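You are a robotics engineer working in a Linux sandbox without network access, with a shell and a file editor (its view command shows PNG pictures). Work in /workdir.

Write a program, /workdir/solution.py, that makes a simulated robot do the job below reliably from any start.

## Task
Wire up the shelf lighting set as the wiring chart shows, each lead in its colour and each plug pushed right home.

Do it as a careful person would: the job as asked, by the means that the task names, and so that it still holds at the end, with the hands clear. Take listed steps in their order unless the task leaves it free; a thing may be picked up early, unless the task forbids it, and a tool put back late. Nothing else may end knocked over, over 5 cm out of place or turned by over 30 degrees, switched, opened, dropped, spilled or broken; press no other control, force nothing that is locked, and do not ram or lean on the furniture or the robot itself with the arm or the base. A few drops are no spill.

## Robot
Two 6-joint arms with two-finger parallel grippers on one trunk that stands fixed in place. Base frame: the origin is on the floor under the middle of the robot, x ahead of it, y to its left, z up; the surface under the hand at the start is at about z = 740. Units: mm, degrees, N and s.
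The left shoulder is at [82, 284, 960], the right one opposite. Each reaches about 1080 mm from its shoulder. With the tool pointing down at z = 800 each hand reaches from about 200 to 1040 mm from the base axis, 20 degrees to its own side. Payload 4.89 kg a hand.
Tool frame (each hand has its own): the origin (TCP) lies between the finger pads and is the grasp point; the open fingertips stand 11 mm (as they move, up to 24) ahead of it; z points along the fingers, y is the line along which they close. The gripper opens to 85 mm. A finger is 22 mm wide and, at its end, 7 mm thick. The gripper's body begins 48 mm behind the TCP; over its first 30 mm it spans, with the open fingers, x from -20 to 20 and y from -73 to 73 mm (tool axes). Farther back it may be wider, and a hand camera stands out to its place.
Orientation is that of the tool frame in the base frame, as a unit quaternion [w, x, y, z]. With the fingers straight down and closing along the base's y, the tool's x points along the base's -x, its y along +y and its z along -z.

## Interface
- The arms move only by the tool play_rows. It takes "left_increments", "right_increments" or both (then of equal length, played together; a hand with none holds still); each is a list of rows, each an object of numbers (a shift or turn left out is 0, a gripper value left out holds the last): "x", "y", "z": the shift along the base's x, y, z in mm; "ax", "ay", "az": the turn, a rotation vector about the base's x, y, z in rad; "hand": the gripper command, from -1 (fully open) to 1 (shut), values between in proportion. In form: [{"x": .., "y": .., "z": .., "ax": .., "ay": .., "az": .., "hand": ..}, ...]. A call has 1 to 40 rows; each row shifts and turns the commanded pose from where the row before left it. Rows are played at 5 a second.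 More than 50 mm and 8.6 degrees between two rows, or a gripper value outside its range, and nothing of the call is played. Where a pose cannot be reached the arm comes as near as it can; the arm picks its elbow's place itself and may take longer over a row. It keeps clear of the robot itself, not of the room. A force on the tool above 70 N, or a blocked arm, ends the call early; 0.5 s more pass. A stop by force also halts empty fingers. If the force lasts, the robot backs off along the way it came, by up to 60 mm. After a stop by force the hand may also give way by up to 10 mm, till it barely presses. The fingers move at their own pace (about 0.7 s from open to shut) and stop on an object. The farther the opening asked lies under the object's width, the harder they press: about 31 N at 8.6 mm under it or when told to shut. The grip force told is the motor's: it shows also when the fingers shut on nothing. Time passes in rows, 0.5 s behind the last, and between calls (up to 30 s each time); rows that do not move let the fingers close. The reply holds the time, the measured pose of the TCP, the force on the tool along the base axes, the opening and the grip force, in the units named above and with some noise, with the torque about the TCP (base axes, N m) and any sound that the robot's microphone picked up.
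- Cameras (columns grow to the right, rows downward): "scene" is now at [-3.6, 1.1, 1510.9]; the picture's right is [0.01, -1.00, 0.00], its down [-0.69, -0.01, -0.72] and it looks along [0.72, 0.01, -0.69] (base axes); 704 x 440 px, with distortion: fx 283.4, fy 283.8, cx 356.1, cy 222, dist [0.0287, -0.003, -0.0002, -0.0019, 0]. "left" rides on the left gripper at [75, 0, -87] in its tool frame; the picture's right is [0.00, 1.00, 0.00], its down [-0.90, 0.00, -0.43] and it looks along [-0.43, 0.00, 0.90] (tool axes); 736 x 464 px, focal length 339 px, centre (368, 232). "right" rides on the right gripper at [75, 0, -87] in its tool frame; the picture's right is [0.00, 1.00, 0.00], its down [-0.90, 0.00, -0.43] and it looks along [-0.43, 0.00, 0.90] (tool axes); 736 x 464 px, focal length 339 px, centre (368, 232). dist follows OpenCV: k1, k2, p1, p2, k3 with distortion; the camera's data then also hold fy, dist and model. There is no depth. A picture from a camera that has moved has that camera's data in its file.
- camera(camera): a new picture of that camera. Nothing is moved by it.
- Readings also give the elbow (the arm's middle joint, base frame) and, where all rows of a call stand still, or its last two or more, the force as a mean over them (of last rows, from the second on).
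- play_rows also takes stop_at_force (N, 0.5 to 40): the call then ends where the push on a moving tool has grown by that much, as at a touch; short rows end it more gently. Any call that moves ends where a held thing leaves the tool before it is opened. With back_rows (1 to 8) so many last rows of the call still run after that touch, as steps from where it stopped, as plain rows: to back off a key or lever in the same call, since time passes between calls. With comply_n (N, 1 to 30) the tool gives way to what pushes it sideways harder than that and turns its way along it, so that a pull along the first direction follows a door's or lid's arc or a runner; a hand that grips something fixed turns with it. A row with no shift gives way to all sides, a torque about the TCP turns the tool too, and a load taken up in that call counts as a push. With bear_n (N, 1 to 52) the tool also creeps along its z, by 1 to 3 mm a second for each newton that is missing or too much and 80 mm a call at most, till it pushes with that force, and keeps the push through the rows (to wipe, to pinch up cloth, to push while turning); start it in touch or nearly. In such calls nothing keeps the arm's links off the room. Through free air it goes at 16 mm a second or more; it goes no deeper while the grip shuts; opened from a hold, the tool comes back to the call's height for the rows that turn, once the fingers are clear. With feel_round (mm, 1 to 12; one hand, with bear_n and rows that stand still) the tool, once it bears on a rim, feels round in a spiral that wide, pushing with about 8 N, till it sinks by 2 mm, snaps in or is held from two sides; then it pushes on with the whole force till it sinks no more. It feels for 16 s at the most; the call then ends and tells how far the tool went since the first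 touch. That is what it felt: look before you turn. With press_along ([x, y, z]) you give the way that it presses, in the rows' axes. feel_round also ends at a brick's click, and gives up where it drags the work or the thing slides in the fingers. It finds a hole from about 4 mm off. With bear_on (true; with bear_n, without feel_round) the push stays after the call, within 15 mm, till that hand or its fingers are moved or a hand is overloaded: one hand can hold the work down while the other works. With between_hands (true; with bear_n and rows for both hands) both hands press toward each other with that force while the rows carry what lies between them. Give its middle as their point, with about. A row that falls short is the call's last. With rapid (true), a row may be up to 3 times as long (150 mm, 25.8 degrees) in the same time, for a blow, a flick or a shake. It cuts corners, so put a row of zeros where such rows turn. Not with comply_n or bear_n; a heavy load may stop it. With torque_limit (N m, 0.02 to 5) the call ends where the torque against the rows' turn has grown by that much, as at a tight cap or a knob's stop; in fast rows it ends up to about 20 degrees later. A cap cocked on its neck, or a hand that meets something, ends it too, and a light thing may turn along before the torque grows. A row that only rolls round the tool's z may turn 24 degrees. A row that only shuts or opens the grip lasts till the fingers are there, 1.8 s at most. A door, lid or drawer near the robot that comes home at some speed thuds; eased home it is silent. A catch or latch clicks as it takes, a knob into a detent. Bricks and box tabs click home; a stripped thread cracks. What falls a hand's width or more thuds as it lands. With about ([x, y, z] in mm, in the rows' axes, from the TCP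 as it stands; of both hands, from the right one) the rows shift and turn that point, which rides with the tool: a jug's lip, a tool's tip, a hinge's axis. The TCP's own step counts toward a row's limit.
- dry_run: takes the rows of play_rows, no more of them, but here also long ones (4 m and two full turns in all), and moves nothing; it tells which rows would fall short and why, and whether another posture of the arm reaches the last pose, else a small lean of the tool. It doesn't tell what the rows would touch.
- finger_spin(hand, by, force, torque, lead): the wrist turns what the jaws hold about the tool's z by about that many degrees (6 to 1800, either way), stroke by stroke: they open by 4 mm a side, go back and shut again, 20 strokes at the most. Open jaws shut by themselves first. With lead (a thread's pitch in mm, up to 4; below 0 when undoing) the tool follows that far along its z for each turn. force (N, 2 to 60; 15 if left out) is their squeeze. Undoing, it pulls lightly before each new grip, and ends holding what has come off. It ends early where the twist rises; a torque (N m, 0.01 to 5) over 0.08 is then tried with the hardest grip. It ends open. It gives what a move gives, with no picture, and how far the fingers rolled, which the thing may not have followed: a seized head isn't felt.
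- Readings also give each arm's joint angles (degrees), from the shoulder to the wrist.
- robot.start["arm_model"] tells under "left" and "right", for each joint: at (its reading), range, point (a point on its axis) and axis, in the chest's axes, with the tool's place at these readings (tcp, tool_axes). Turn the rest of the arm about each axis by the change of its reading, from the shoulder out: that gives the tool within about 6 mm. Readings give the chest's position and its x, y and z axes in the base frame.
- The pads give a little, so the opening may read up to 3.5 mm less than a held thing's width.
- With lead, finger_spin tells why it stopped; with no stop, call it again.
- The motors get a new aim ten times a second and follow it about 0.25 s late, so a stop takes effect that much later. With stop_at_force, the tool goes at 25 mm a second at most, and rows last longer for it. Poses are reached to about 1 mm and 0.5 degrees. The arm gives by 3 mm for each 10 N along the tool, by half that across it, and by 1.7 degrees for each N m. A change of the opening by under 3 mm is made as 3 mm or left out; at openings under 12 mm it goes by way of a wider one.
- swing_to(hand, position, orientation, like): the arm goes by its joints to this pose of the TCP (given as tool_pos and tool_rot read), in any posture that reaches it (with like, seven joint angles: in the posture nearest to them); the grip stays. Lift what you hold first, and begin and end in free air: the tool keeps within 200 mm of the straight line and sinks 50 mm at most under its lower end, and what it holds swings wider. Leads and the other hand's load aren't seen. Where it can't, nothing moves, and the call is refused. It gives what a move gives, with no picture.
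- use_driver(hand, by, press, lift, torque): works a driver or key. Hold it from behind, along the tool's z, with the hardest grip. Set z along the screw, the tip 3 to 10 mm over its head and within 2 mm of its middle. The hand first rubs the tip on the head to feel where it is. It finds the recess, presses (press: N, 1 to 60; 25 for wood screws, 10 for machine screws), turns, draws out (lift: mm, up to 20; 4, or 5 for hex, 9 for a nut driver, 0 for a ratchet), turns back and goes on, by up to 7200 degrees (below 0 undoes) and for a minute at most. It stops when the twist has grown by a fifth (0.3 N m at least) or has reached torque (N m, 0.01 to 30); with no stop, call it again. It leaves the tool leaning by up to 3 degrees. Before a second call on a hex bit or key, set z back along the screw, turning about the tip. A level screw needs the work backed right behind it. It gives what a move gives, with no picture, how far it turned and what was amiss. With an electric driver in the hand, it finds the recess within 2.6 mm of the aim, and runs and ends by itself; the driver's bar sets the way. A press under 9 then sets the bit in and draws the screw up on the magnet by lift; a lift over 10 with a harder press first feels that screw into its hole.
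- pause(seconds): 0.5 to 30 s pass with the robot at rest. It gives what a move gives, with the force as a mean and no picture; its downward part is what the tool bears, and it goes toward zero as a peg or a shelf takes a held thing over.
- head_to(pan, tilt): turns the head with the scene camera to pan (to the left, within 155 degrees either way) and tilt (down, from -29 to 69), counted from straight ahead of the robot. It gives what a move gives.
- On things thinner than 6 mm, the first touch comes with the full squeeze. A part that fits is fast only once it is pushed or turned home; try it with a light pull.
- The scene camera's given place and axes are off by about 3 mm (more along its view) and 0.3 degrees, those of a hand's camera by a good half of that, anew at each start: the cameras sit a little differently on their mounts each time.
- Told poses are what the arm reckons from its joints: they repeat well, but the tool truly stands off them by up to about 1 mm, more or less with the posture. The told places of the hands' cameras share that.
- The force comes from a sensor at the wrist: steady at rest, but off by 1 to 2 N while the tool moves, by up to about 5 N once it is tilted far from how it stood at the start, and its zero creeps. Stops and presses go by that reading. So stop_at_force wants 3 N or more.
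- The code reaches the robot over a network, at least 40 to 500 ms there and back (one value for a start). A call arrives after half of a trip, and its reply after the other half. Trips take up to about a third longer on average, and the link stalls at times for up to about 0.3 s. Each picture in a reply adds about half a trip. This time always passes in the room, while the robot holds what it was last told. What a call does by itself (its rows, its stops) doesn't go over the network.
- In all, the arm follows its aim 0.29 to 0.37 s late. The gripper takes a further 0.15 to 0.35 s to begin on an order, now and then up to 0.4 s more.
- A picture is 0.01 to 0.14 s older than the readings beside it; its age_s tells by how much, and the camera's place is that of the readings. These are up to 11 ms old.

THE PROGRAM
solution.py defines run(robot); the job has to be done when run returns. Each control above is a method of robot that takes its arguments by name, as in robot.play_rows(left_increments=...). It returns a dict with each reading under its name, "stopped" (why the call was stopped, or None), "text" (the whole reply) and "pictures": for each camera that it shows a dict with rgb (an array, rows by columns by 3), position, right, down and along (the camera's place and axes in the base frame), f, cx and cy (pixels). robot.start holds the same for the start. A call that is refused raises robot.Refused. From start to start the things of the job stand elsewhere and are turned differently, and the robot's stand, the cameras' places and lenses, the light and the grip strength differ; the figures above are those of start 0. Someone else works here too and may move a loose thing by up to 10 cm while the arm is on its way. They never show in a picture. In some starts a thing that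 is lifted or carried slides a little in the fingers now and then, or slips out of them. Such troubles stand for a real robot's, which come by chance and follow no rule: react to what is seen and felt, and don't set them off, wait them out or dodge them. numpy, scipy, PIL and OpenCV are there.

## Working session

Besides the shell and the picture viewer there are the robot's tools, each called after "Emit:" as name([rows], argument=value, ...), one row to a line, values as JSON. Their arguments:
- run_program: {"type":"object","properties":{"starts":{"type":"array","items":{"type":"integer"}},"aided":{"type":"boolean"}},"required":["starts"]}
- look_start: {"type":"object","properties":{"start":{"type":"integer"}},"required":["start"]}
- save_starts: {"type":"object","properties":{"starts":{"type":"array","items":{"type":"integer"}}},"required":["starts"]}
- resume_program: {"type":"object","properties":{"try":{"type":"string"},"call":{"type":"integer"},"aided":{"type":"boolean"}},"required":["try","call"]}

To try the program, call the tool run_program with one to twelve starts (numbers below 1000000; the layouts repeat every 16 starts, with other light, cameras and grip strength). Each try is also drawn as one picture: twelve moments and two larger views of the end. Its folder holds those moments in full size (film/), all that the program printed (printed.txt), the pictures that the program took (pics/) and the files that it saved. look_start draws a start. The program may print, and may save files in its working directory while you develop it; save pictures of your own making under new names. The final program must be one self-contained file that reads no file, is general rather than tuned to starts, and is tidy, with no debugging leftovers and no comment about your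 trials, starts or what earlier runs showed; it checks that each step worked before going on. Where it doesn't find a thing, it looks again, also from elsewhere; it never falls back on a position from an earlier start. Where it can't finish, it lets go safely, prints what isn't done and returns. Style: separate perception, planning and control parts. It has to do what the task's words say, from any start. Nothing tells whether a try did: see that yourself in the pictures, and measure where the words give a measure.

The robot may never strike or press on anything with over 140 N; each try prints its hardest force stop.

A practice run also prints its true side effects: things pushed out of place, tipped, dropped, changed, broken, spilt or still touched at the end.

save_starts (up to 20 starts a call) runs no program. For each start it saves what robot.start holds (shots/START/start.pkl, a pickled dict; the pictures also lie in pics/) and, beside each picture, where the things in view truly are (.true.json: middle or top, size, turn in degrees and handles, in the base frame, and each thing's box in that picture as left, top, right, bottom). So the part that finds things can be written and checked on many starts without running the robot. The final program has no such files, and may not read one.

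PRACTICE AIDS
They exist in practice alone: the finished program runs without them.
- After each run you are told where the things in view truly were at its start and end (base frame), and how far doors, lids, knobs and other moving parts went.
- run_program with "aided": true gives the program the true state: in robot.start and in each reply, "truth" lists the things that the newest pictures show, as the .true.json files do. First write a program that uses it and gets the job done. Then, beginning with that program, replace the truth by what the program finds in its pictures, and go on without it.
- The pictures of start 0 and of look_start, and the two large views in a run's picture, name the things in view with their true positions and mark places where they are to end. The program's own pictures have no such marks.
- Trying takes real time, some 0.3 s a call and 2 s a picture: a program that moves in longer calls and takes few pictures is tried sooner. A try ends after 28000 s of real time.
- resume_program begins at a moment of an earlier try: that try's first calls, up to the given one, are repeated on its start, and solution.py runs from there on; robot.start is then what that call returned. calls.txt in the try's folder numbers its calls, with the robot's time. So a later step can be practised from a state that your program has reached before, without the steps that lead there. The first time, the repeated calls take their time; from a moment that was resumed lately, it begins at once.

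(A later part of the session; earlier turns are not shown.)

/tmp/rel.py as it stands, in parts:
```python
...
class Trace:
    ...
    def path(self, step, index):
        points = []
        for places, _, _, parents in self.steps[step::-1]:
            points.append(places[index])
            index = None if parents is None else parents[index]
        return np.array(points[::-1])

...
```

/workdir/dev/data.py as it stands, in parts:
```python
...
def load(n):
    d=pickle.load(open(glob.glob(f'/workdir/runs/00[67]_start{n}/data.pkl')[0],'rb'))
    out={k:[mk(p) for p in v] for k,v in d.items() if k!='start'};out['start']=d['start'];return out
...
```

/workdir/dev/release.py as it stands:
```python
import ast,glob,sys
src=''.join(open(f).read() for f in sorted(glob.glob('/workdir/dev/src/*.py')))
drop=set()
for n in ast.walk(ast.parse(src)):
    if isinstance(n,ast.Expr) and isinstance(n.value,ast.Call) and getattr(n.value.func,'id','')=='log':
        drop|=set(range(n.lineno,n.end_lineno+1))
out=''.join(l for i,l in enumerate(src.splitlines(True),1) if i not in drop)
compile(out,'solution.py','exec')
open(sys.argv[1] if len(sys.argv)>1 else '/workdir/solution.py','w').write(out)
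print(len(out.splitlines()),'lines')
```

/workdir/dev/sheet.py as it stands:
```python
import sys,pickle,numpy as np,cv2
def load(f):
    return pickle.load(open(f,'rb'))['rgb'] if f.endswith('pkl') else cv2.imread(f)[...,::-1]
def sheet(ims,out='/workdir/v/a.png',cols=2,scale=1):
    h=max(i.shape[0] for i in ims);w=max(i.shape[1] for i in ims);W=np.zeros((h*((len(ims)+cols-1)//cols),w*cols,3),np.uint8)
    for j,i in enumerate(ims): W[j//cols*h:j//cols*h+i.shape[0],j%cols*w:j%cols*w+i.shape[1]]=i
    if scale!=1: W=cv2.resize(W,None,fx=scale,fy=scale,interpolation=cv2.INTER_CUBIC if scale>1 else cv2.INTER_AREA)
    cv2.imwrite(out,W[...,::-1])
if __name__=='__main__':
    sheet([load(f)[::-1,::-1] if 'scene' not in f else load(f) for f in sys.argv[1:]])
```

```bash
cd /workdir/runs/032_start305; ls; head -30 calls.txt; grep -n -i "stop\|70" calls.txt | head -40; cat printed.txt; cat /workdir/dev/rp.py; cat /workdir/dev/t38.py
```

```text
calls.txt
film
film.png
pics
printed.txt
solution.py
1 3.0 s play_rows
2 3.1 s camera
3 3.4 s camera
4 6.0 s play_rows
5 6.1 s camera
6 6.3 s camera
7 8.1 s play_rows
8 8.3 s camera
9 8.5 s camera
10 11.1 s play_rows
11 11.2 s camera
12 11.4 s camera
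13 18.4 s play_rows
14 22.4 s play_rows
15 22.6 s camera
16 27.8 s play_rows
17 27.9 s camera
18 28.1 s camera
19 29.9 s play_rows
20 30.1 s camera
21 30.3 s camera
22 32.0 s play_rows
23 32.1 s camera
24 32.3 s camera
25 34.4 s play_rows
26 34.5 s camera
27 34.7 s camera
28 40.2 s play_rows
29 41.8 s play_rows
30 41.9 s camera
44:44 70.9 s play_rows
70:70 108.5 s camera
100:100 170.5 s play_rows
101:101 170.6 s camera
102:102 170.8 s camera
156:156 270.1 s play_rows
170:170 288.4 s play_rows
270:270 460.6 s play_rows
277:277 470.0 s camera
278:278 470.2 s camera
337:337 570.3 s play_rows
370:370 623.8 s play_rows
397:397 670.4 s play_rows
398:398 670.5 s camera
399:399 670.7 s camera
415:415 702.7 s play_rows
450:450 770.4 s play_rows
470:470 804.4 s play_rows
570:570 981.6 s camera
611:611 1070.0 s play_rows
668:668 1170.8 s play_rows
670:670 1174.7 s play_rows
700:700 1225.6 s play_rows
701:701 1226.8 s play_rows
702:702 1228.0 s play_rows
703:703 1229.2 s play_rows
704:704 1231.8 s play_rows
705:705 1233.5 s play_rows
706:706 1235.1 s play_rows
707:707 1237.1 s play_rows
708:708 1238.8 s play_rows
709:709 1240.8 s play_rows
724:724 1270.5 s play_rows
770:770 1350.7 s play_rows
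Trying anew with the white plug for LIGHT C: the fingers didn't shut on the plug alone.
Done: white lead from channel 1 to LIGHT C.
Done: white lead from channel 2 to LIGHT A.
Done: white lead from channel 3 to LIGHT D.
Done: white lead from channel 4 to LIGHT B.
Done: red lead from POWER to DRIVER.
Done: yellow lead from SENSE to SENSOR.
Done: blue lead from DIM to DIMMER.
"""replay a released run from its saved pictures"""
import sol,numpy as np,json,glob,os,cv2,sys,pickle,viz
from sol import *
from sheet import sheet
np.set_printoptions(precision=1,suppress=True,linewidth=200)
AX=np.array([[0,1,0],[-.9026,0,-.4305],[-.4305,0,.9026]]).T
class Run:
    def __init__(s,run):
        s.dir=f'/workdir/runs/{run.replace("_","_start")}/pics/';s.name=run;s.mount={h:CAMERA_MOUNT for h in HANDS}
        s.pics=[]
        for f in sorted(glob.glob(s.dir+'*.json'),key=lambda f:int(os.path.basename(f).split('_')[0])):
            b=os.path.basename(f)[:-5]
            if 'true' in b or 'scene' in b or b.startswith('000'): continue
            s.pics.append((int(b.split('_')[0]),b.split('_')[1],json.load(open(f)),f[:-4]+'png'))
        first=[s.view(k) for k in range(8)]
        for h in HANDS:
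            vs=[v for v,p in zip(first,s.pics) if p[1]==h];s.mount[h]=true_mount(vs)
        s.row=find_row([s.view(k) for k in range(8)],BENCH_Z);name_sockets(s.row);s.bench=Bench(BENCH_Z,s.row)
        s.pairs=wiring(s.row,list('CADB'))
        sv=[k for k,p in enumerate(s.pics) if abs(p[2]['position'][2]-1020)<8 and abs(p[2]['along'][2]+.972)<.01]
        s.surveys=[sv[i:i+8] for i in range(0,len(sv)-7,8)]
        s.bench.extent=s.map(0).bench_extent()
    def view(s,k,opening=85.):
        n,h,d,f=s.pics[k];d=dict(d,rgb=cv2.imread(f)[...,::-1]);A=np.array([d['right'],d['down'],d['along']]).T;R=A@AX.T
        return View(d,np.array(d['position'])-R@CAMERA_MOUNT,R,opening,s.mount[h],AX)
    def map(s,i): return BenchMap([Look(s.view(k),s.bench) for k in s.surveys[i]],s.bench)
    def call(s,i): return s.pics[s.surveys[i][-1]][0]
    def mosaic(s,i,ys=(60,-440),xs=(5,-260),step=.5,z=6):
        views=[s.view(k) for k in s.surveys[i]];c=s.row.middle
        P=grid(np.arange(*xs,-step),np.arange(*ys,-step))+c[:2];P=np.dstack([P,np.full(P.shape[:2],740+z)])
        idx=np.abs(P[0,:,1,None]-[v.place[1] for v in views]).argmin(1);im=np.zeros(P.shape,np.uint8)
        for j,v in enumerate(views):
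            if (idx==j).any(): im[:,idx==j]=sample(v.rgb,v.project(P[:,idx==j]))
        cv2.putText(im,'%s s%d'%(s.name,i),(3,im.shape[0]-8),0,.6,(255,255,0),2);return im
if __name__=='__main__':
    ims=[]
    for a in sys.argv[2:]:
        run,_,sel=a.partition(':');r=Run(run)
        ims+=[r.mosaic(int(i),step=float(sys.argv[1]),ys=(100,-440),xs=(5,-245)) for i in (sel or '-1').split(',')]
    sheet(ims,cols=2 if len(ims)>1 else 1)
from rp import *
r=Run(sys.argv[1]);print(len(r.surveys))
sheet([r.mosaic(int(i),step=.7,ys=(420,-240),xs=(5,-285)) for i in sys.argv[2].split(',')],cols=2)
```

```bash
cd /workdir/runs/032_start305; python - <<'E'
import re,json,glob,os
import numpy as np
rows=[l.split() for l in open('calls.txt')]
t=[float(r[1]) for r in rows]
pic={}
for f in glob.glob('pics/*.json'):
    b=os.path.basename(f)[:-5]
    if 'true' in b: continue
    pic[int(b.split('_')[0])]=(b.split('_')[1],json.load(open(f)))
out=[]
for i,r in enumerate(rows):
    n=int(r[0]);d=t[i]-(t[i-1] if i else 0)
    if n in pic:
        h,j=pic[n]
        if abs(j['position'][2]-1020)<8: out.append('s');continue
        out.append('\n[%d %s %s]'%(n,h[0],np.round(j['position']).astype(int).tolist()))
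    else: out.append('%.1f'%d)
print(' '.join(out))
E
ls film; cat /workdir/runs/032_start305/film/*.json 2>/dev/null | head -5
```

```text
3.0 
[2 l [726, 600, 893]] 
[3 r [726, -40, 893]] 2.6 0.1 
[6 l [726, 439, 892]] 
[7 r [725, -201, 893]] 0.2 
[9 l [726, 279, 892]] 
[10 r [726, -361, 893]] 0.1 0.2 
[13 l [726, 120, 894]] 
[14 r [726, -519, 892]] 0.2 5.2 0.1 
[18 r [761, -35, 975]] 1.8 0.2 s s 0.1 s s 0.1 s s 1.6 0.1 s s 1.7 0.2 2.8 
[36 r [858, -355, 930]] 1.4 
[38 r [698, -363, 930]] 0.1 2.8 
[41 r [772, -234, 931]] 1.6 4.8 7.7 4.1 1.2 
[47 r [775, -269, 869]] 1.3 1.2 1.9 2.0 1.6 1.6 2.1 1.8 3.6 0.2 0.2 
[59 r [757, -253, 852]] 0.2 0.2 2.6 0.2 0.1 2.8 0.1 0.2 5.0 1.4 0.2 1.7 s s 0.1 s s 1.2 s 1.2 s 2.8 s s 11.0 4.1 1.2 
[87 l [701, 92, 931]] 1.2 
[89 l [861, 93, 930]] 1.4 
[91 l [779, -33, 930]] 1.2 1.8 2.1 1.6 1.4 1.6 2.1 
[99 r [778, -9, 869]] 3.7 0.1 0.2 1.9 0.1 0.3 1.8 0.1 0.2 2.7 0.2 
[111 r [750, -104, 858]] 5.0 4.6 2.8 3.1 5.0 4.6 0.1 0.2 1.9 0.1 0.2 2.7 0.1 s s 0.2 s s 1.8 s s 0.2 s s 2.9 1.2 1.2 1.2 0.3 2.7 1.6 1.7 s s 4.1 0.2 s s 1.4 s s 1.8 s s 1.8 3.5 0.1 
[159 r [857, -308, 930]] 2.7 
[161 r [706, -310, 931]] 0.2 
[163 r [836, -183, 929]] 0.2 0.1 1.7 0.2 0.2 
[169 r [839, -221, 871]] 1.5 0.1 1.9 0.1 1.5 0.2 4.6 
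[177 r [757, -401, 853]] 1.2 1.2 1.3 0.1 2.8 1.2 1.6 8.4 4.2 0.1 1.4 1.2 s s 2.1 s s 2.1 s s 0.1 s s 0.2 0.2 1.7 
[204 l [720, 38, 931]] 0.2 
[206 l [863, -8, 930]] 0.1 
[208 l [806, -121, 930]] 5.1 1.8 0.2 1.7 0.1 1.7 
[215 r [817, -91, 865]] 2.3 0.1 2.7 1.4 1.7 9.3 
[222 r [757, -70, 855]] 1.2 0.2 1.3 1.2 1.3 1.8 2.0 1.7 1.6 1.9 1.8 s s 0.3 s s 0.2 s s 0.2 s s 0.2 5.3 
[247 r [799, -292, 930]] 0.1 
[249 r [639, -293, 931]] 0.1 
[251 r [718, -166, 930]] 0.1 2.9 
[254 r [716, -202, 869]] 1.2 1.2 0.2 2.8 1.6 1.6 13.3 
[262 r [758, -179, 854]] 1.2 0.1 1.4 1.2 1.8 2.1 1.6 1.6 1.8 1.9 s s 0.2 1.9 s s 1.9 s s 1.8 s s 5.0 3.0 
[287 l [626, 193, 931]] 1.9 
[289 l [785, 193, 930]] 1.7 
[291 l [706, 67, 929]] 2.2 1.4 1.2 0.2 2.7 
[297 l [698, 96, 865]] 1.3 2.5 1.9 4.4 0.1 0.2 1.8 
[305 l [758, -34, 854]] 0.2 1.8 0.2 0.2 1.8 0.1 0.3 4.9 1.8 s s 0.2 s s 2.2 s s 1.8 1.6 s s 4.1 0.2 
[329 r [829, -256, 930]] 1.2 
[331 r [669, -255, 931]] 1.8 
[333 r [748, -129, 930]] 1.6 1.7 1.8 
[337 r [752, -163, 871]] 3.6 0.1 0.2 2.7 0.1 0.2 2.7 s s 2.6 s s 5.7 s s 1.7 s s 0.2 1.8 
[358 r [802, -275, 931]] 1.2 
[360 r [650, -227, 930]] 2.7 
[362 r [763, -131, 930]] 1.8 
[364 r [750, -166, 870]] 4.2 0.1 1.4 1.8 2.0 1.6 1.7 
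[372 r [757, -327, 853]] 1.9 4.4 0.1 0.2 2.7 0.1 0.2 1.8 0.1 0.3 2.6 s s 4.8 s s 2.9 s s 0.1 s s 0.2 0.2 1.9 
[398 l [651, 5, 931]] 0.2 
[400 l [810, 25, 930]] 0.1 
[402 l [746, -109, 930]] 4.9 2.6 0.1 
[406 l [739, -81, 864]] 0.2 1.5 0.1 2.5 0.1 
[412 l [759, 1, 856]] 1.7 1.6 10.1 15.3 4.0 1.2 1.2 0.1 1.4 s s 2.1 s s 1.4 s s 1.9 s s 0.2 2.6 0.2 0.2 1.8 0.1 0.3 s s 0.2 s s 0.1 s s 2.6 s s 1.2 1.2 
[453 l [706, 409, 931]] 0.2 
[455 l [856, 388, 929]] 1.4 
[457 l [819, 268, 931]] 2.2 
[459 l [825, 299, 866]] 3.9 1.3 1.2 1.2 0.2 1.3 1.2 1.2 1.9 
[469 l [754, 194, 854]] 1.8 1.4 1.5 1.6 2.0 1.9 3.5 0.1 0.2 1.9 0.1 0.2 s s 0.2 s s 0.2 s s 0.2 s s 2.0 0.1 
[495 l [786, 49, 931]] 0.2 3.7 
[498 l [680, -58, 930]] 1.6 
[500 l [708, 96, 930]] 13.8 3.9 1.3 0.1 
[505 l [722, 90, 859]] 1.8 2.1 1.8 1.4 1.7 1.6 1.8 3.6 0.1 
[515 l [737, 37, 847]] 1.8 0.1 0.2 2.6 0.2 0.2 2.6 0.2 0.2 4.4 5.8 0.1 1.8 s s 0.1 s s 2.8 s s 6.4 s s 1.3 1.9 
[542 l [696, 395, 930]] 1.9 
[544 l [854, 376, 931]] 1.6 
[546 l [757, 261, 930]] 1.8 
[548 l [764, 292, 867]] 0.1 0.2 2.6 0.1 0.3 2.6 0.1 0.2 
[557 l [753, 284, 854]] 0.1 0.2 4.1 3.4 0.1 2.7 0.1 1.7 0.2 s s 1.2 s s 1.6 s s 12.1 s s 1.2 1.2 0.2 
[581 l [866, 101, 929]] 1.2 
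[583 l [705, 101, 931]] 1.8 
[585 l [785, 226, 931]] 1.8 
[587 l [787, 192, 868]] 1.6 2.1 1.9 4.3 0.1 
[593 l [754, 70, 854]] 1.7 0.2 0.2 2.6 0.1 0.2 1.7 0.2 0.2 s s 0.2 1.7 s s 0.1 s s 1.3 s s 2.7 1.5 
[617 l [567, 309, 930]] 9.5 
[619 l [727, 304, 931]] 0.1 
[621 l [640, 182, 930]] 1.3 1.3 1.8 
[625 l [641, 214, 867]] 1.7 1.6 2.0 1.8 3.6 0.2 0.2 2.6 0.1 0.2 
[636 l [759, 374, 855]] 0.1 0.2 1.9 0.1 0.2 5.0 3.6 1.2 1.2 2.6 1.5 s s 1.4 s s 1.8 s s 1.7 s s 1.7 1.4 
[661 l [718, 147, 930]] 1.6 
[663 l [570, 94, 930]] 1.7 
[665 l [602, 236, 930]] 2.0 1.7 1.6 2.0 1.9 
[671 l [612, 206, 868]] 1.2 1.2 1.3 2.6 1.6 
[677 l [760, 104, 856]] 2.0 1.7 1.6 1.8 1.6 1.2 2.7 1.4 1.6 2.0 s s 1.8 s s 1.7 s s 1.4 s s 1.8 1.5 1.2 1.2 1.2 2.6 1.7 1.6 2.0 1.7 2.0 1.9 3.8 4.1 1.2 2.7 1.6 1.6 2.0 1.4 1.7 2.0 1.8 1.4 1.3 1.2 2.5 1.6 1.4 2.0 1.4 1.6 2.1 1.8 1.3 1.2 1.2 1.2 2.5 1.6 1.8 2.0 1.7 2.0 1.8 1.5 1.2 2.6 1.6 1.7 2.0 1.6 1.6 1.8 1.7 1.2 2.6 1.5 1.6 2.0 1.4 1.7 2.0 1.8 1.6 2.6 1.7 1.4 2.0 1.4 1.7 2.0 1.8 1.7 1.2 1.2 1.2 2.7 1.6 1.6 2.0 1.7 2.3 1.8 3.6 0.2 0.2 2.6 0.1 0.2 2.7 0.1 0.3 2.6 0.1 0.2 5.0
00_0s.png
01_51s.png
02_88s.png
03_150s.png
04_217s.png
05_341s.png
06_474s.png
07_689s.png
08_806s.png
09_1016s.png
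10_1188s.png
11_1389s.png
```

View /workdir/runs/032_start305/film.png

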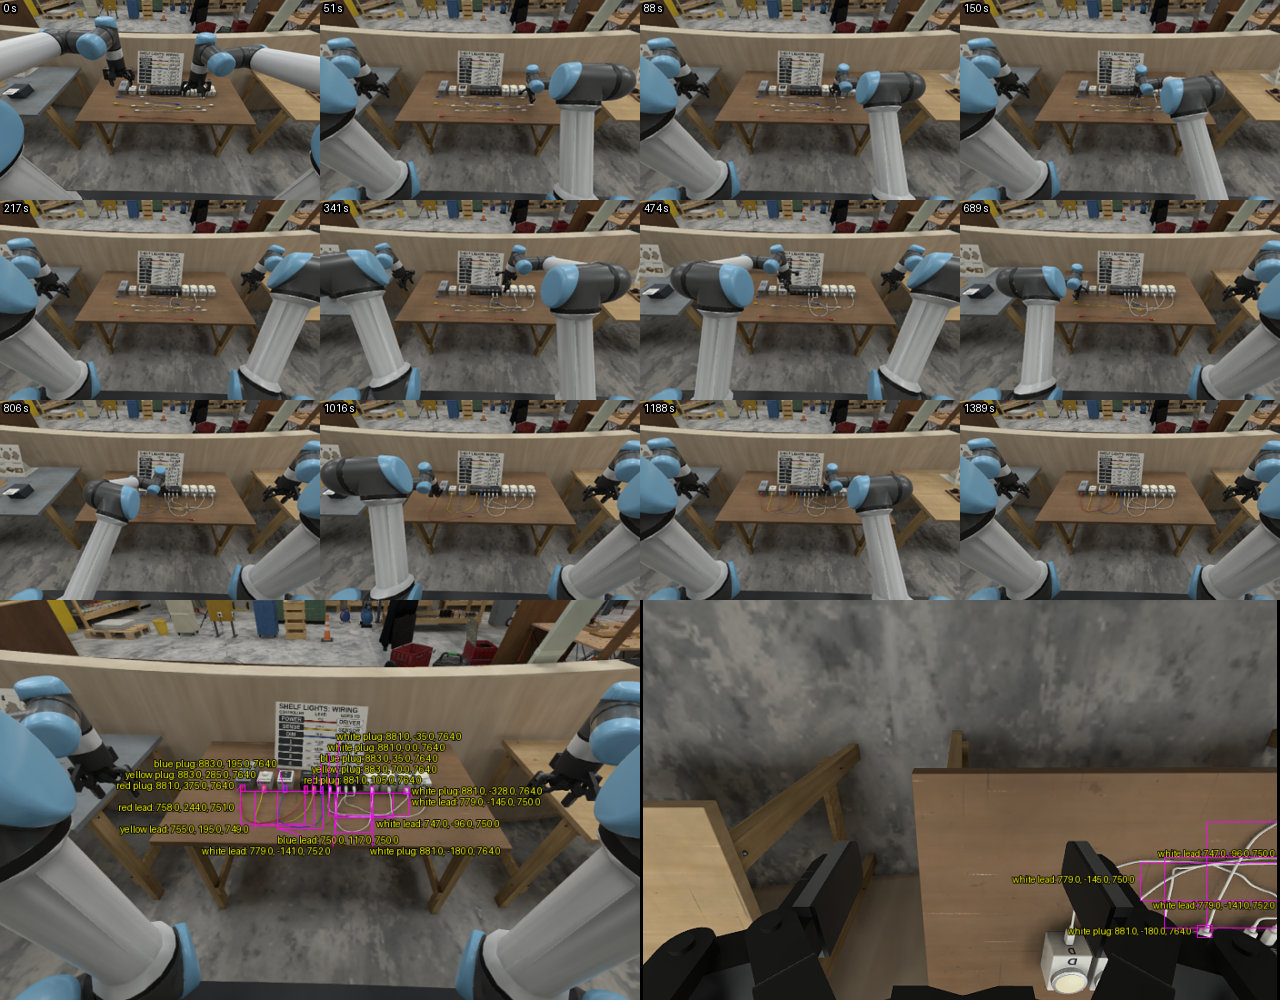

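```bash
cd /workdir/dev; cat > tl.py <<'E'
"""timeline of a released run: tl.py RUN [from to]"""
import json,glob,os,sys
import numpy as np
d='/workdir/runs/'+sys.argv[1].replace('_','_start')+'/'
lo,hi=(map(int,sys.argv[2:4]) if len(sys.argv)>2 else (0,9999))
rows=[l.split() for l in open(d+'calls.txt')]
pics=[]
for f in sorted(glob.glob(d+'pics/*.json'),key=lambda f:int(os.path.basename(f).split('_')[0])):
    b=os.path.basename(f)[:-5]
    if 'true' in b or 'scene' in b or b.startswith('000'): continue
    pics.append((b,json.load(open(f))))
k=0;last=0;out=[]
for r in rows:
    n,t=int(r[0]),float(r[1])
    if r[3]=='camera':
        b,j=pics[k];k+=1
        s='s' if abs(j['position'][2]-1020)<8 else '\n[%d %s %s]'%(n,b,np.round(j['position']).astype(int).tolist())
    else: s='%.1f'%(t-last)
    last=t
    if lo<=n<=hi: out.append(s)
print(' '.join(out))
E
python tl.py 032_305 300 400
```

```text
1.9 4.4 s s 1.8 s s 1.8 s s 1.8 s s 4.9 1.8 
[315 358_right [802, -275, 931]] 1.7 
[317 360_right [650, -227, 930]] 1.7 
[319 362_right [763, -131, 930]] 2.2 
[321 364_right [750, -166, 870]] 2.7 1.8 1.6 12.0 7.9 4.1 
[328 372_right [757, -327, 853]] 1.3 1.2 1.3 1.8 2.0 1.6 1.7 1.8 1.9 3.6 s s 2.7 s s 2.7 s s 2.6 s s 5.7 1.6 
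[352 398_left [651, 5, 931]] 1.7 
[354 400_left [810, 25, 930]] 1.7 
[356 402_left [746, -109, 930]] 1.8 1.2 1.2 
[360 406_left [739, -81, 864]] 2.7 1.6 1.8 7.8 4.2 
[366 412_left [759, 1, 856]] 1.4 1.8 2.0 1.6 1.7 2.0 1.9 4.4 s s 2.7 s s 1.8 s s 2.6 s s 4.8 4.5 2.9 2.9 4.8 3.8 s s 1.9 s s 1.9 s s 1.9
```

```bash
cd /workdir/dev; python tl.py 032_305 255 315; cat build.sh; cat rep.sh; cat sheet.py; sed -n 1,60p sol.py
```

```text
1.2 1.2 
[257 297_left [698, 96, 865]] 2.8 1.6 1.6 13.3 4.2 1.2 
[264 305_left [758, -34, 854]] 1.4 1.2 1.8 2.1 1.6 1.6 1.8 1.9 3.4 s s 1.9 s s 1.9 s s 1.8 s s 5.0 3.0 
[287 329_right [829, -256, 930]] 1.9 
[289 331_right [669, -255, 931]] 1.7 
[291 333_right [748, -129, 930]] 2.2 1.4 1.2 
[295 337_right [752, -163, 871]] 2.7 1.2 1.3 2.5 1.9 4.4 s s 1.8 s s 1.8 s s 1.8 s s 4.9 1.8 
[315 358_right [802, -275, 931]]
#!/bin/bash
cd /workdir/dev; (cat src/00_head.py; echo "from dbg import log"; cat src/[1-9]*.py) > sol.py
cat > ../solution.py <<'G'
import sys; sys.path.insert(0,'/workdir/dev')
import sol,dbg
def run(robot): dbg.guarded(lambda: sol.run(dbg.Counted(robot)))
G
python -m pyflakes sol.py 2>/dev/null
#!/bin/bash
for d in /workdir/runs/$1_start*; do echo "== ${d##*/} steps $(grep -c STEP $d/log.txt) rake $(grep -c 'STEP rake' $d/log.txt) tow $(grep -c 'STEP tow' $d/log.txt) put $(grep -c 'put down' $d/log.txt)"; grep -E "MISHAP|UNSEATED|SHORT|PAIRS|TRUE OUT|NO |CRASH|Giving|HEARD|STOPPED|TEXT|press again" $d/log.txt | cut -c1-190; done
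import sys,pickle,numpy as np,cv2
def load(f):
    return pickle.load(open(f,'rb'))['rgb'] if f.endswith('pkl') else cv2.imread(f)[...,::-1]
def sheet(ims,out='/workdir/v/a.png',cols=2,scale=1):
    h=max(i.shape[0] for i in ims);w=max(i.shape[1] for i in ims);W=np.zeros((h*((len(ims)+cols-1)//cols),w*cols,3),np.uint8)
    for j,i in enumerate(ims): W[j//cols*h:j//cols*h+i.shape[0],j%cols*w:j%cols*w+i.shape[1]]=i
    if scale!=1: W=cv2.resize(W,None,fx=scale,fy=scale,interpolation=cv2.INTER_CUBIC if scale>1 else cv2.INTER_AREA)
    cv2.imwrite(out,W[...,::-1])
if __name__=='__main__':
    sheet([load(f)[::-1,::-1] if 'scene' not in f else load(f) for f in sys.argv[1:]])
"""Wires up the shelf lighting set as its wiring chart shows.

Parts: geometry, perception (pictures -> sockets, chart, plugs, leads), planning (what to do
next, with which hand and grip), control (guarded motions and skills) and the job itself.
Lengths are in mm and angles in degrees, in the base frame, unless a name says otherwise.
"""
import itertools
import math
from dataclasses import dataclass, replace

import cv2
import numpy as np
from scipy import ndimage
from scipy.optimize import linear_sum_assignment
from scipy.spatial.transform import Rotation

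cv2.setNumThreads(1)

HANDS = ("left", "right")
COLOURS = ("red", "yellow", "blue", "white")
LETTERS = "ABCD"
UP = np.array([0.0, 0.0, 1.0])

# The robot
BENCH_Z = 740.0
CAMERA_MOUNT = np.array([75.0, 0.0, -87.0])
FULL_OPENING = 85.0
PAD_HALF_WIDTH = 11.0
TIP_OPEN = 11.0                 # fingertips ahead of the TCP, jaws wide open
TIP_SHUT = 24.0                 # the same with the jaws nearly shut
WIDEST_HEADING = 160.0

# The lighting set
COLOURED_WIRING = {"red": ("POWER", "DRIVER"), "yellow": ("SENSE", "SENSOR"), "blue": ("DIM", "DIMMER")}
BODY_LENGTH = 27.0
BODY_WIDTH = 13.0
BODY_DIAGONAL = 18.2
BOOT_LENGTH = 10.0
PIN_LENGTH = {"red": 9.0, "yellow": 14.0, "blue": 14.0, "white": 9.0}
PIN_RADIUS = {"red": 2.75, "yellow": 1.75, "blue": 1.75, "white": 2.75}
CORD_LENGTH = 477.0
CORD_RADIUS = 2.0
RING_RADIUS = 7.5
SOCKET_HEIGHT = 23.8
BOX_HEIGHT = 62.0
from dbg import log


# ======================================================================================
# Geometry
# ======================================================================================

def direction(heading):
    """Level unit vector at this angle from the base's x."""
    angle = math.radians(heading)
    return np.array([math.cos(angle), math.sin(angle), 0.0])


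def heading_of(vector):
    return math.degrees(math.atan2(vector[1], vector[0]))
```

```bash
cd /workdir/dev; cat > ../solution.py <<'E'
def show(tag,r):
    print(tag,r.get('stopped'),r['right_tool_pos'],r['right_force'],r['right_grip_width'],r['right_gripper_force'],r.get('heard'))
def run(robot):
    show('start',robot.start)
    robot.camera(camera='right')
    for o in (13.5,0):
        r=robot.play_rows(right_increments=[{'hand':max(1-2*o/85,-1)},{}]);show(o,r);print(r['text'][:400])
        robot.camera(camera='right')
E
python sheet.py ../runs/032_start305/pics/333_right.png ../runs/032_start305/pics/337_right.png ../runs/032_start305/pics/362_right.png ../runs/032_start305/pics/364_right.png
```

```text
(no output)
```

Emit:
resume_program(try="032_start305", call=296)

```text
start 305: the program ran to its end; ended at 498 s after 5 calls; force stops 0; side effects: lt lead4 b is still touched; lt lead6 is still touched; picture: runs/033_start305/film.png
truly, at the start (base frame, mm): red lead middle [636.0, 61.0, 743.0]; red plug middle [645.0, 322.0, 746.0], turned -2.0 degrees; red plug middle [626.0, -200.0, 746.0], turned 178.0 degrees; yellow lead middle [751.0, 142.0, 743.0]; yellow plug middle [776.0, 402.0, 746.0], turned -7.0 degrees; yellow plug middle [738.0, -114.0, 746.0], turned -169.0 degrees; blue lead middle [823.0, 150.0, 743.0]; blue plug middle [863.0, 410.0, 746.0], turned -9.0 degrees; blue plug middle [784.0, -111.0, 746.0], turned 171.0 degrees; white lead middle [757.0, -9.0, 744.0]; white plug middle [752.0, 252.0, 748.0], turned 3.0 degrees; white plug middle [751.0, -270.0, 746.0], turned -180.0 degrees; white lead middle [711.0, -46.0, 743.0]; white plug middle [703.0, 215.0, 746.0], turned 2.0 degrees; white plug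 middle [718.0, -307.0, 746.0], turned -178.0 degrees; white lead middle [774.0, -114.0, 743.0]
truly, at the end (base frame, mm): red lead middle [636.0, 61.0, 743.0]; red plug middle [645.0, 322.0, 746.0], turned -2.0 degrees; red plug middle [626.0, -200.0, 746.0], turned 178.0 degrees; yellow lead middle [751.0, 142.0, 743.0]; yellow plug middle [776.0, 402.0, 746.0], turned -7.0 degrees; yellow plug middle [729.0, -116.0, 746.0], turned -175.0 degrees; blue lead middle [823.0, 150.0, 743.0]; blue plug middle [863.0, 410.0, 746.0], turned -9.0 degrees; blue plug middle [784.0, -111.0, 746.0], turned 172.0 degrees; white lead middle [752.0, -12.0, 744.0]; white plug middle [751.0, 249.0, 748.0], turned 3.0 degrees; white plug middle [748.0, -273.0, 748.0], turned 177.0 degrees; white lead middle [746.0, -106.0, 754.0]; white plug middle [881.0, -35.0, 764.0], turned -90.0 degrees; white plug middle [881.0, -180.0, 764.0], turned -90.0 degrees; white lead middle [777.0, -152.0, 757.0]
start None [748.0, -262.0, 771.6] [1.2, 1.2, 2.4] 19.1 1.7 None
13.5 None [748.5, -261.6, 770.9] [4.1, 1.3, 2.0] 15.6 4.2 None
clock: 495.9
left_tool_pos: [539.5, 579.6, 1020.7]
left_tool_rot: [0.001, 0.002, 1.0, 0.0]
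left_force: [0.0, -0.2, -0.7]
left_mean force: [-0.1, -0.16, -0.63]
left_ft_torque: [0.02, -0.02, 0.01]
left_grip_width: 85.0
left_gripper_force: 0.0
left_joint angles: [-33.8, 1.9, 0.0, 106.2, 108.2, 90.0, -34.0]
left_elbow: [76.0, 421.9, 1385.0]
right_tool_pos: [748.5, -261.6, 770.9]
right_tool_rot: [0.078
0 None [748.9, -261.3, 772.0] [3.3, 0.6, 2.0] 13.3 27.4 None
clock: 497.8
left_tool_pos: [539.5, 579.6, 1020.7]
left_tool_rot: [0.001, 0.002, 1.0, 0.0]
left_force: [-0.2, 0.0, -0.7]
left_mean force: [-0.1, -0.19, -0.63]
left_ft_torque: [-0.02, -0.04, 0.01]
left_grip_width: 85.0
left_gripper_force: 0.1
left_joint angles: [-33.8, 1.9, 0.0, 106.2, 108.2, 90.0, -34.0]
left_elbow: [76.0, 421.9, 1385.0]
right_tool_pos: [748.9, -261.3, 772.0]
right_tool_rot: [0.07
```

View /workdir/v/a.png

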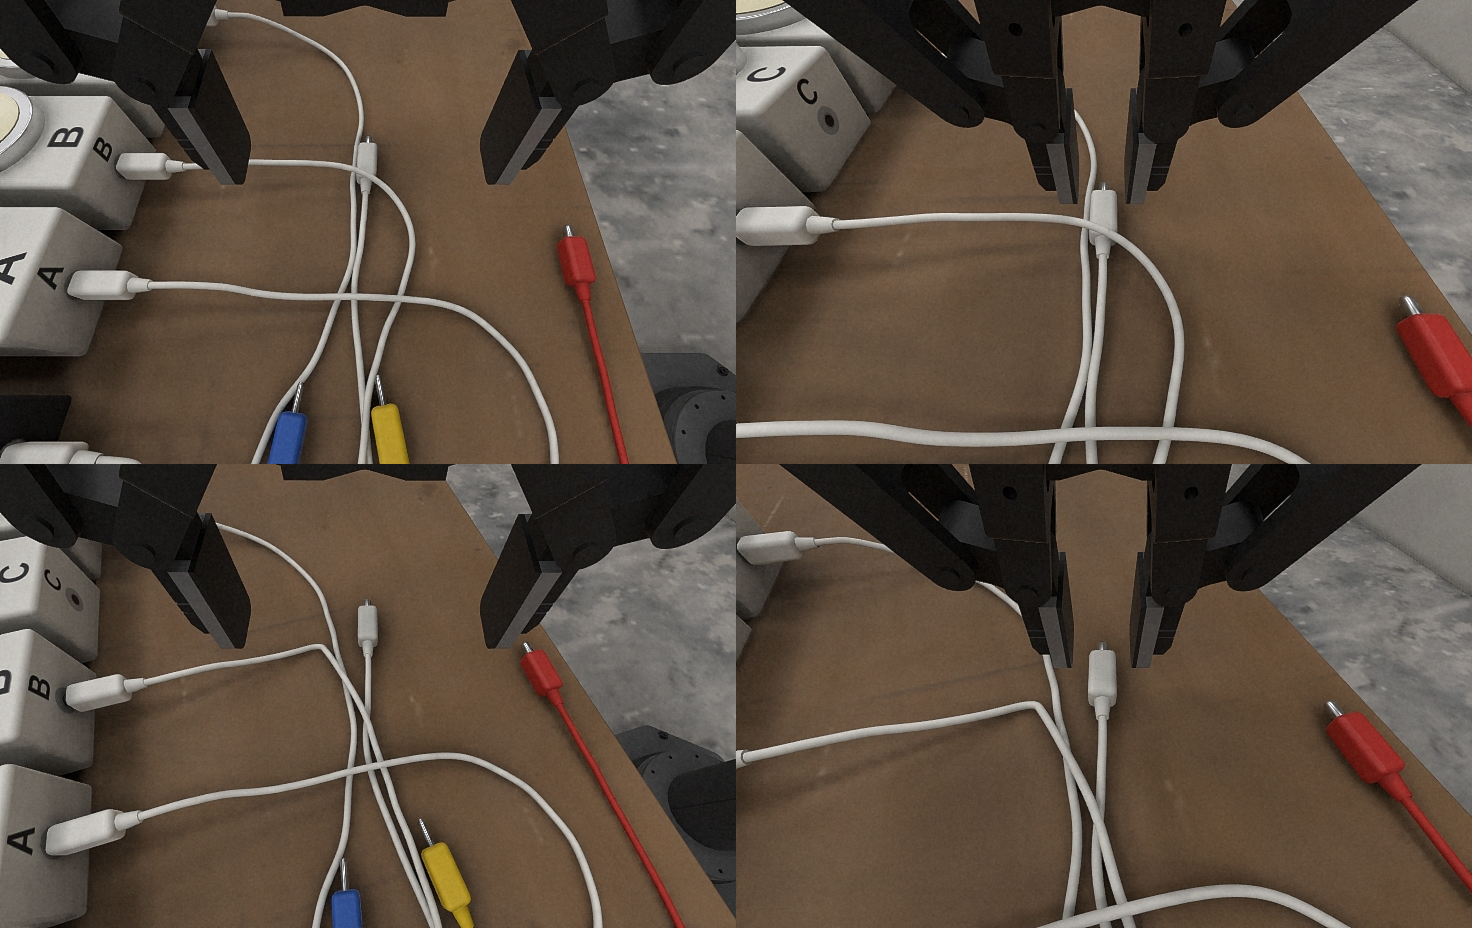

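```bash
cd /workdir/dev; cat > ../solution.py <<'E'
def show(tag,r):
    print(tag,r.get('stopped'),r['right_tool_pos'],r['right_force'],r['right_grip_width'],r['right_gripper_force'],r.get('heard'))
def run(robot):
    show('start',robot.start)
    print([l for l in robot.start['text'].splitlines() if not l.startswith(('left','chest','right_j','right_e'))])
E

```

```text
(no output)
```

Emit:
resume_program(try="032_start305", call=298)

```text
start 305: the program ran to its end; ended at 497 s after 0 calls; force stops 1, the hardest at 70 N; side effects: lt lead6 is still touched; picture: runs/034_start305/film.png
truly, at the start (base frame, mm): red lead middle [636.0, 61.0, 743.0]; red plug middle [645.0, 322.0, 746.0], turned -2.0 degrees; red plug middle [626.0, -200.0, 746.0], turned 178.0 degrees; yellow lead middle [751.0, 142.0, 743.0]; yellow plug middle [776.0, 402.0, 746.0], turned -7.0 degrees; yellow plug middle [738.0, -114.0, 746.0], turned -169.0 degrees; blue lead middle [823.0, 150.0, 743.0]; blue plug middle [863.0, 410.0, 746.0], turned -9.0 degrees; blue plug middle [784.0, -111.0, 746.0], turned 171.0 degrees; white lead middle [757.0, -9.0, 744.0]; white plug middle [752.0, 252.0, 748.0], turned 3.0 degrees; white plug middle [751.0, -270.0, 746.0], turned -180.0 degrees; white lead middle [711.0, -46.0, 743.0]; white plug middle [703.0, 215.0, 746.0], turned 2.0 degrees; white plug middle [718.0, -307.0, 746.0], turned -178.0 degrees; white lead middle [774.0, -114.0, 743.0]
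truly, at the end (base frame, mm): red lead middle [636.0, 61.0, 743.0]; red plug middle [645.0, 322.0, 746.0], turned -2.0 degrees; red plug middle [626.0, -200.0, 746.0], turned 178.0 degrees; yellow lead middle [751.0, 142.0, 743.0]; yellow plug middle [776.0, 402.0, 746.0], turned -7.0 degrees; yellow plug middle [728.0, -116.0, 746.0], turned -176.0 degrees; blue lead middle [822.0, 150.0, 743.0]; blue plug middle [863.0, 410.0, 746.0], turned -9.0 degrees; blue plug middle [778.0, -110.0, 746.0], turned 169.0 degrees; white lead middle [750.0, -9.0, 744.0]; white plug middle [752.0, 251.0, 748.0], turned 5.0 degrees; white plug middle [719.0, -266.0, 746.0], turned 163.0 degrees; white lead middle [746.0, -105.0, 752.0]; white plug middle [881.0, -35.0, 764.0], turned -90.0 degrees; white lead middle [778.0, -149.0, 755.0]; white plug middle [881.0, -105.0, 764.0], turned -90.0 degrees
start stopped in row 2 (right hand): the force on the tool passed its limit at 70 N (the readings are from after the stop); the commanded pose is now the measured one [749.8, -260.7, 774.2] [3.5, 0.9, 1.1] 2.0 27.8 None
['clock: 496.8', 'right_tool_pos: [749.8, -260.7, 774.2]', 'right_tool_rot: [0.078, 0.714, 0.692, -0.077]', 'right_force: [3.5, 0.9, 1.1]', 'right_mean force: [0.27, 2.28, 9.7]', 'right_ft_torque: [-0.07, -0.16, -0.02]', 'right_grip_width: 2.0', 'right_gripper_force: 27.8', "right joints allow a turn about the tool's z of: [70.0, -270.0]", 'head pan, tilt: [1.5, 43.3]', 'stops so far: 1, the hardest at 70 N', 'stopped in row 2 (right hand): the force on the tool passed its limit at 70 N (the readings are from after the stop); the commanded pose is now the measured one']
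```

```bash
cd /workdir/dev; python release.py; cmp ../solution.py rel_v3.py && echo same
```

```text
2227 lines
same
```

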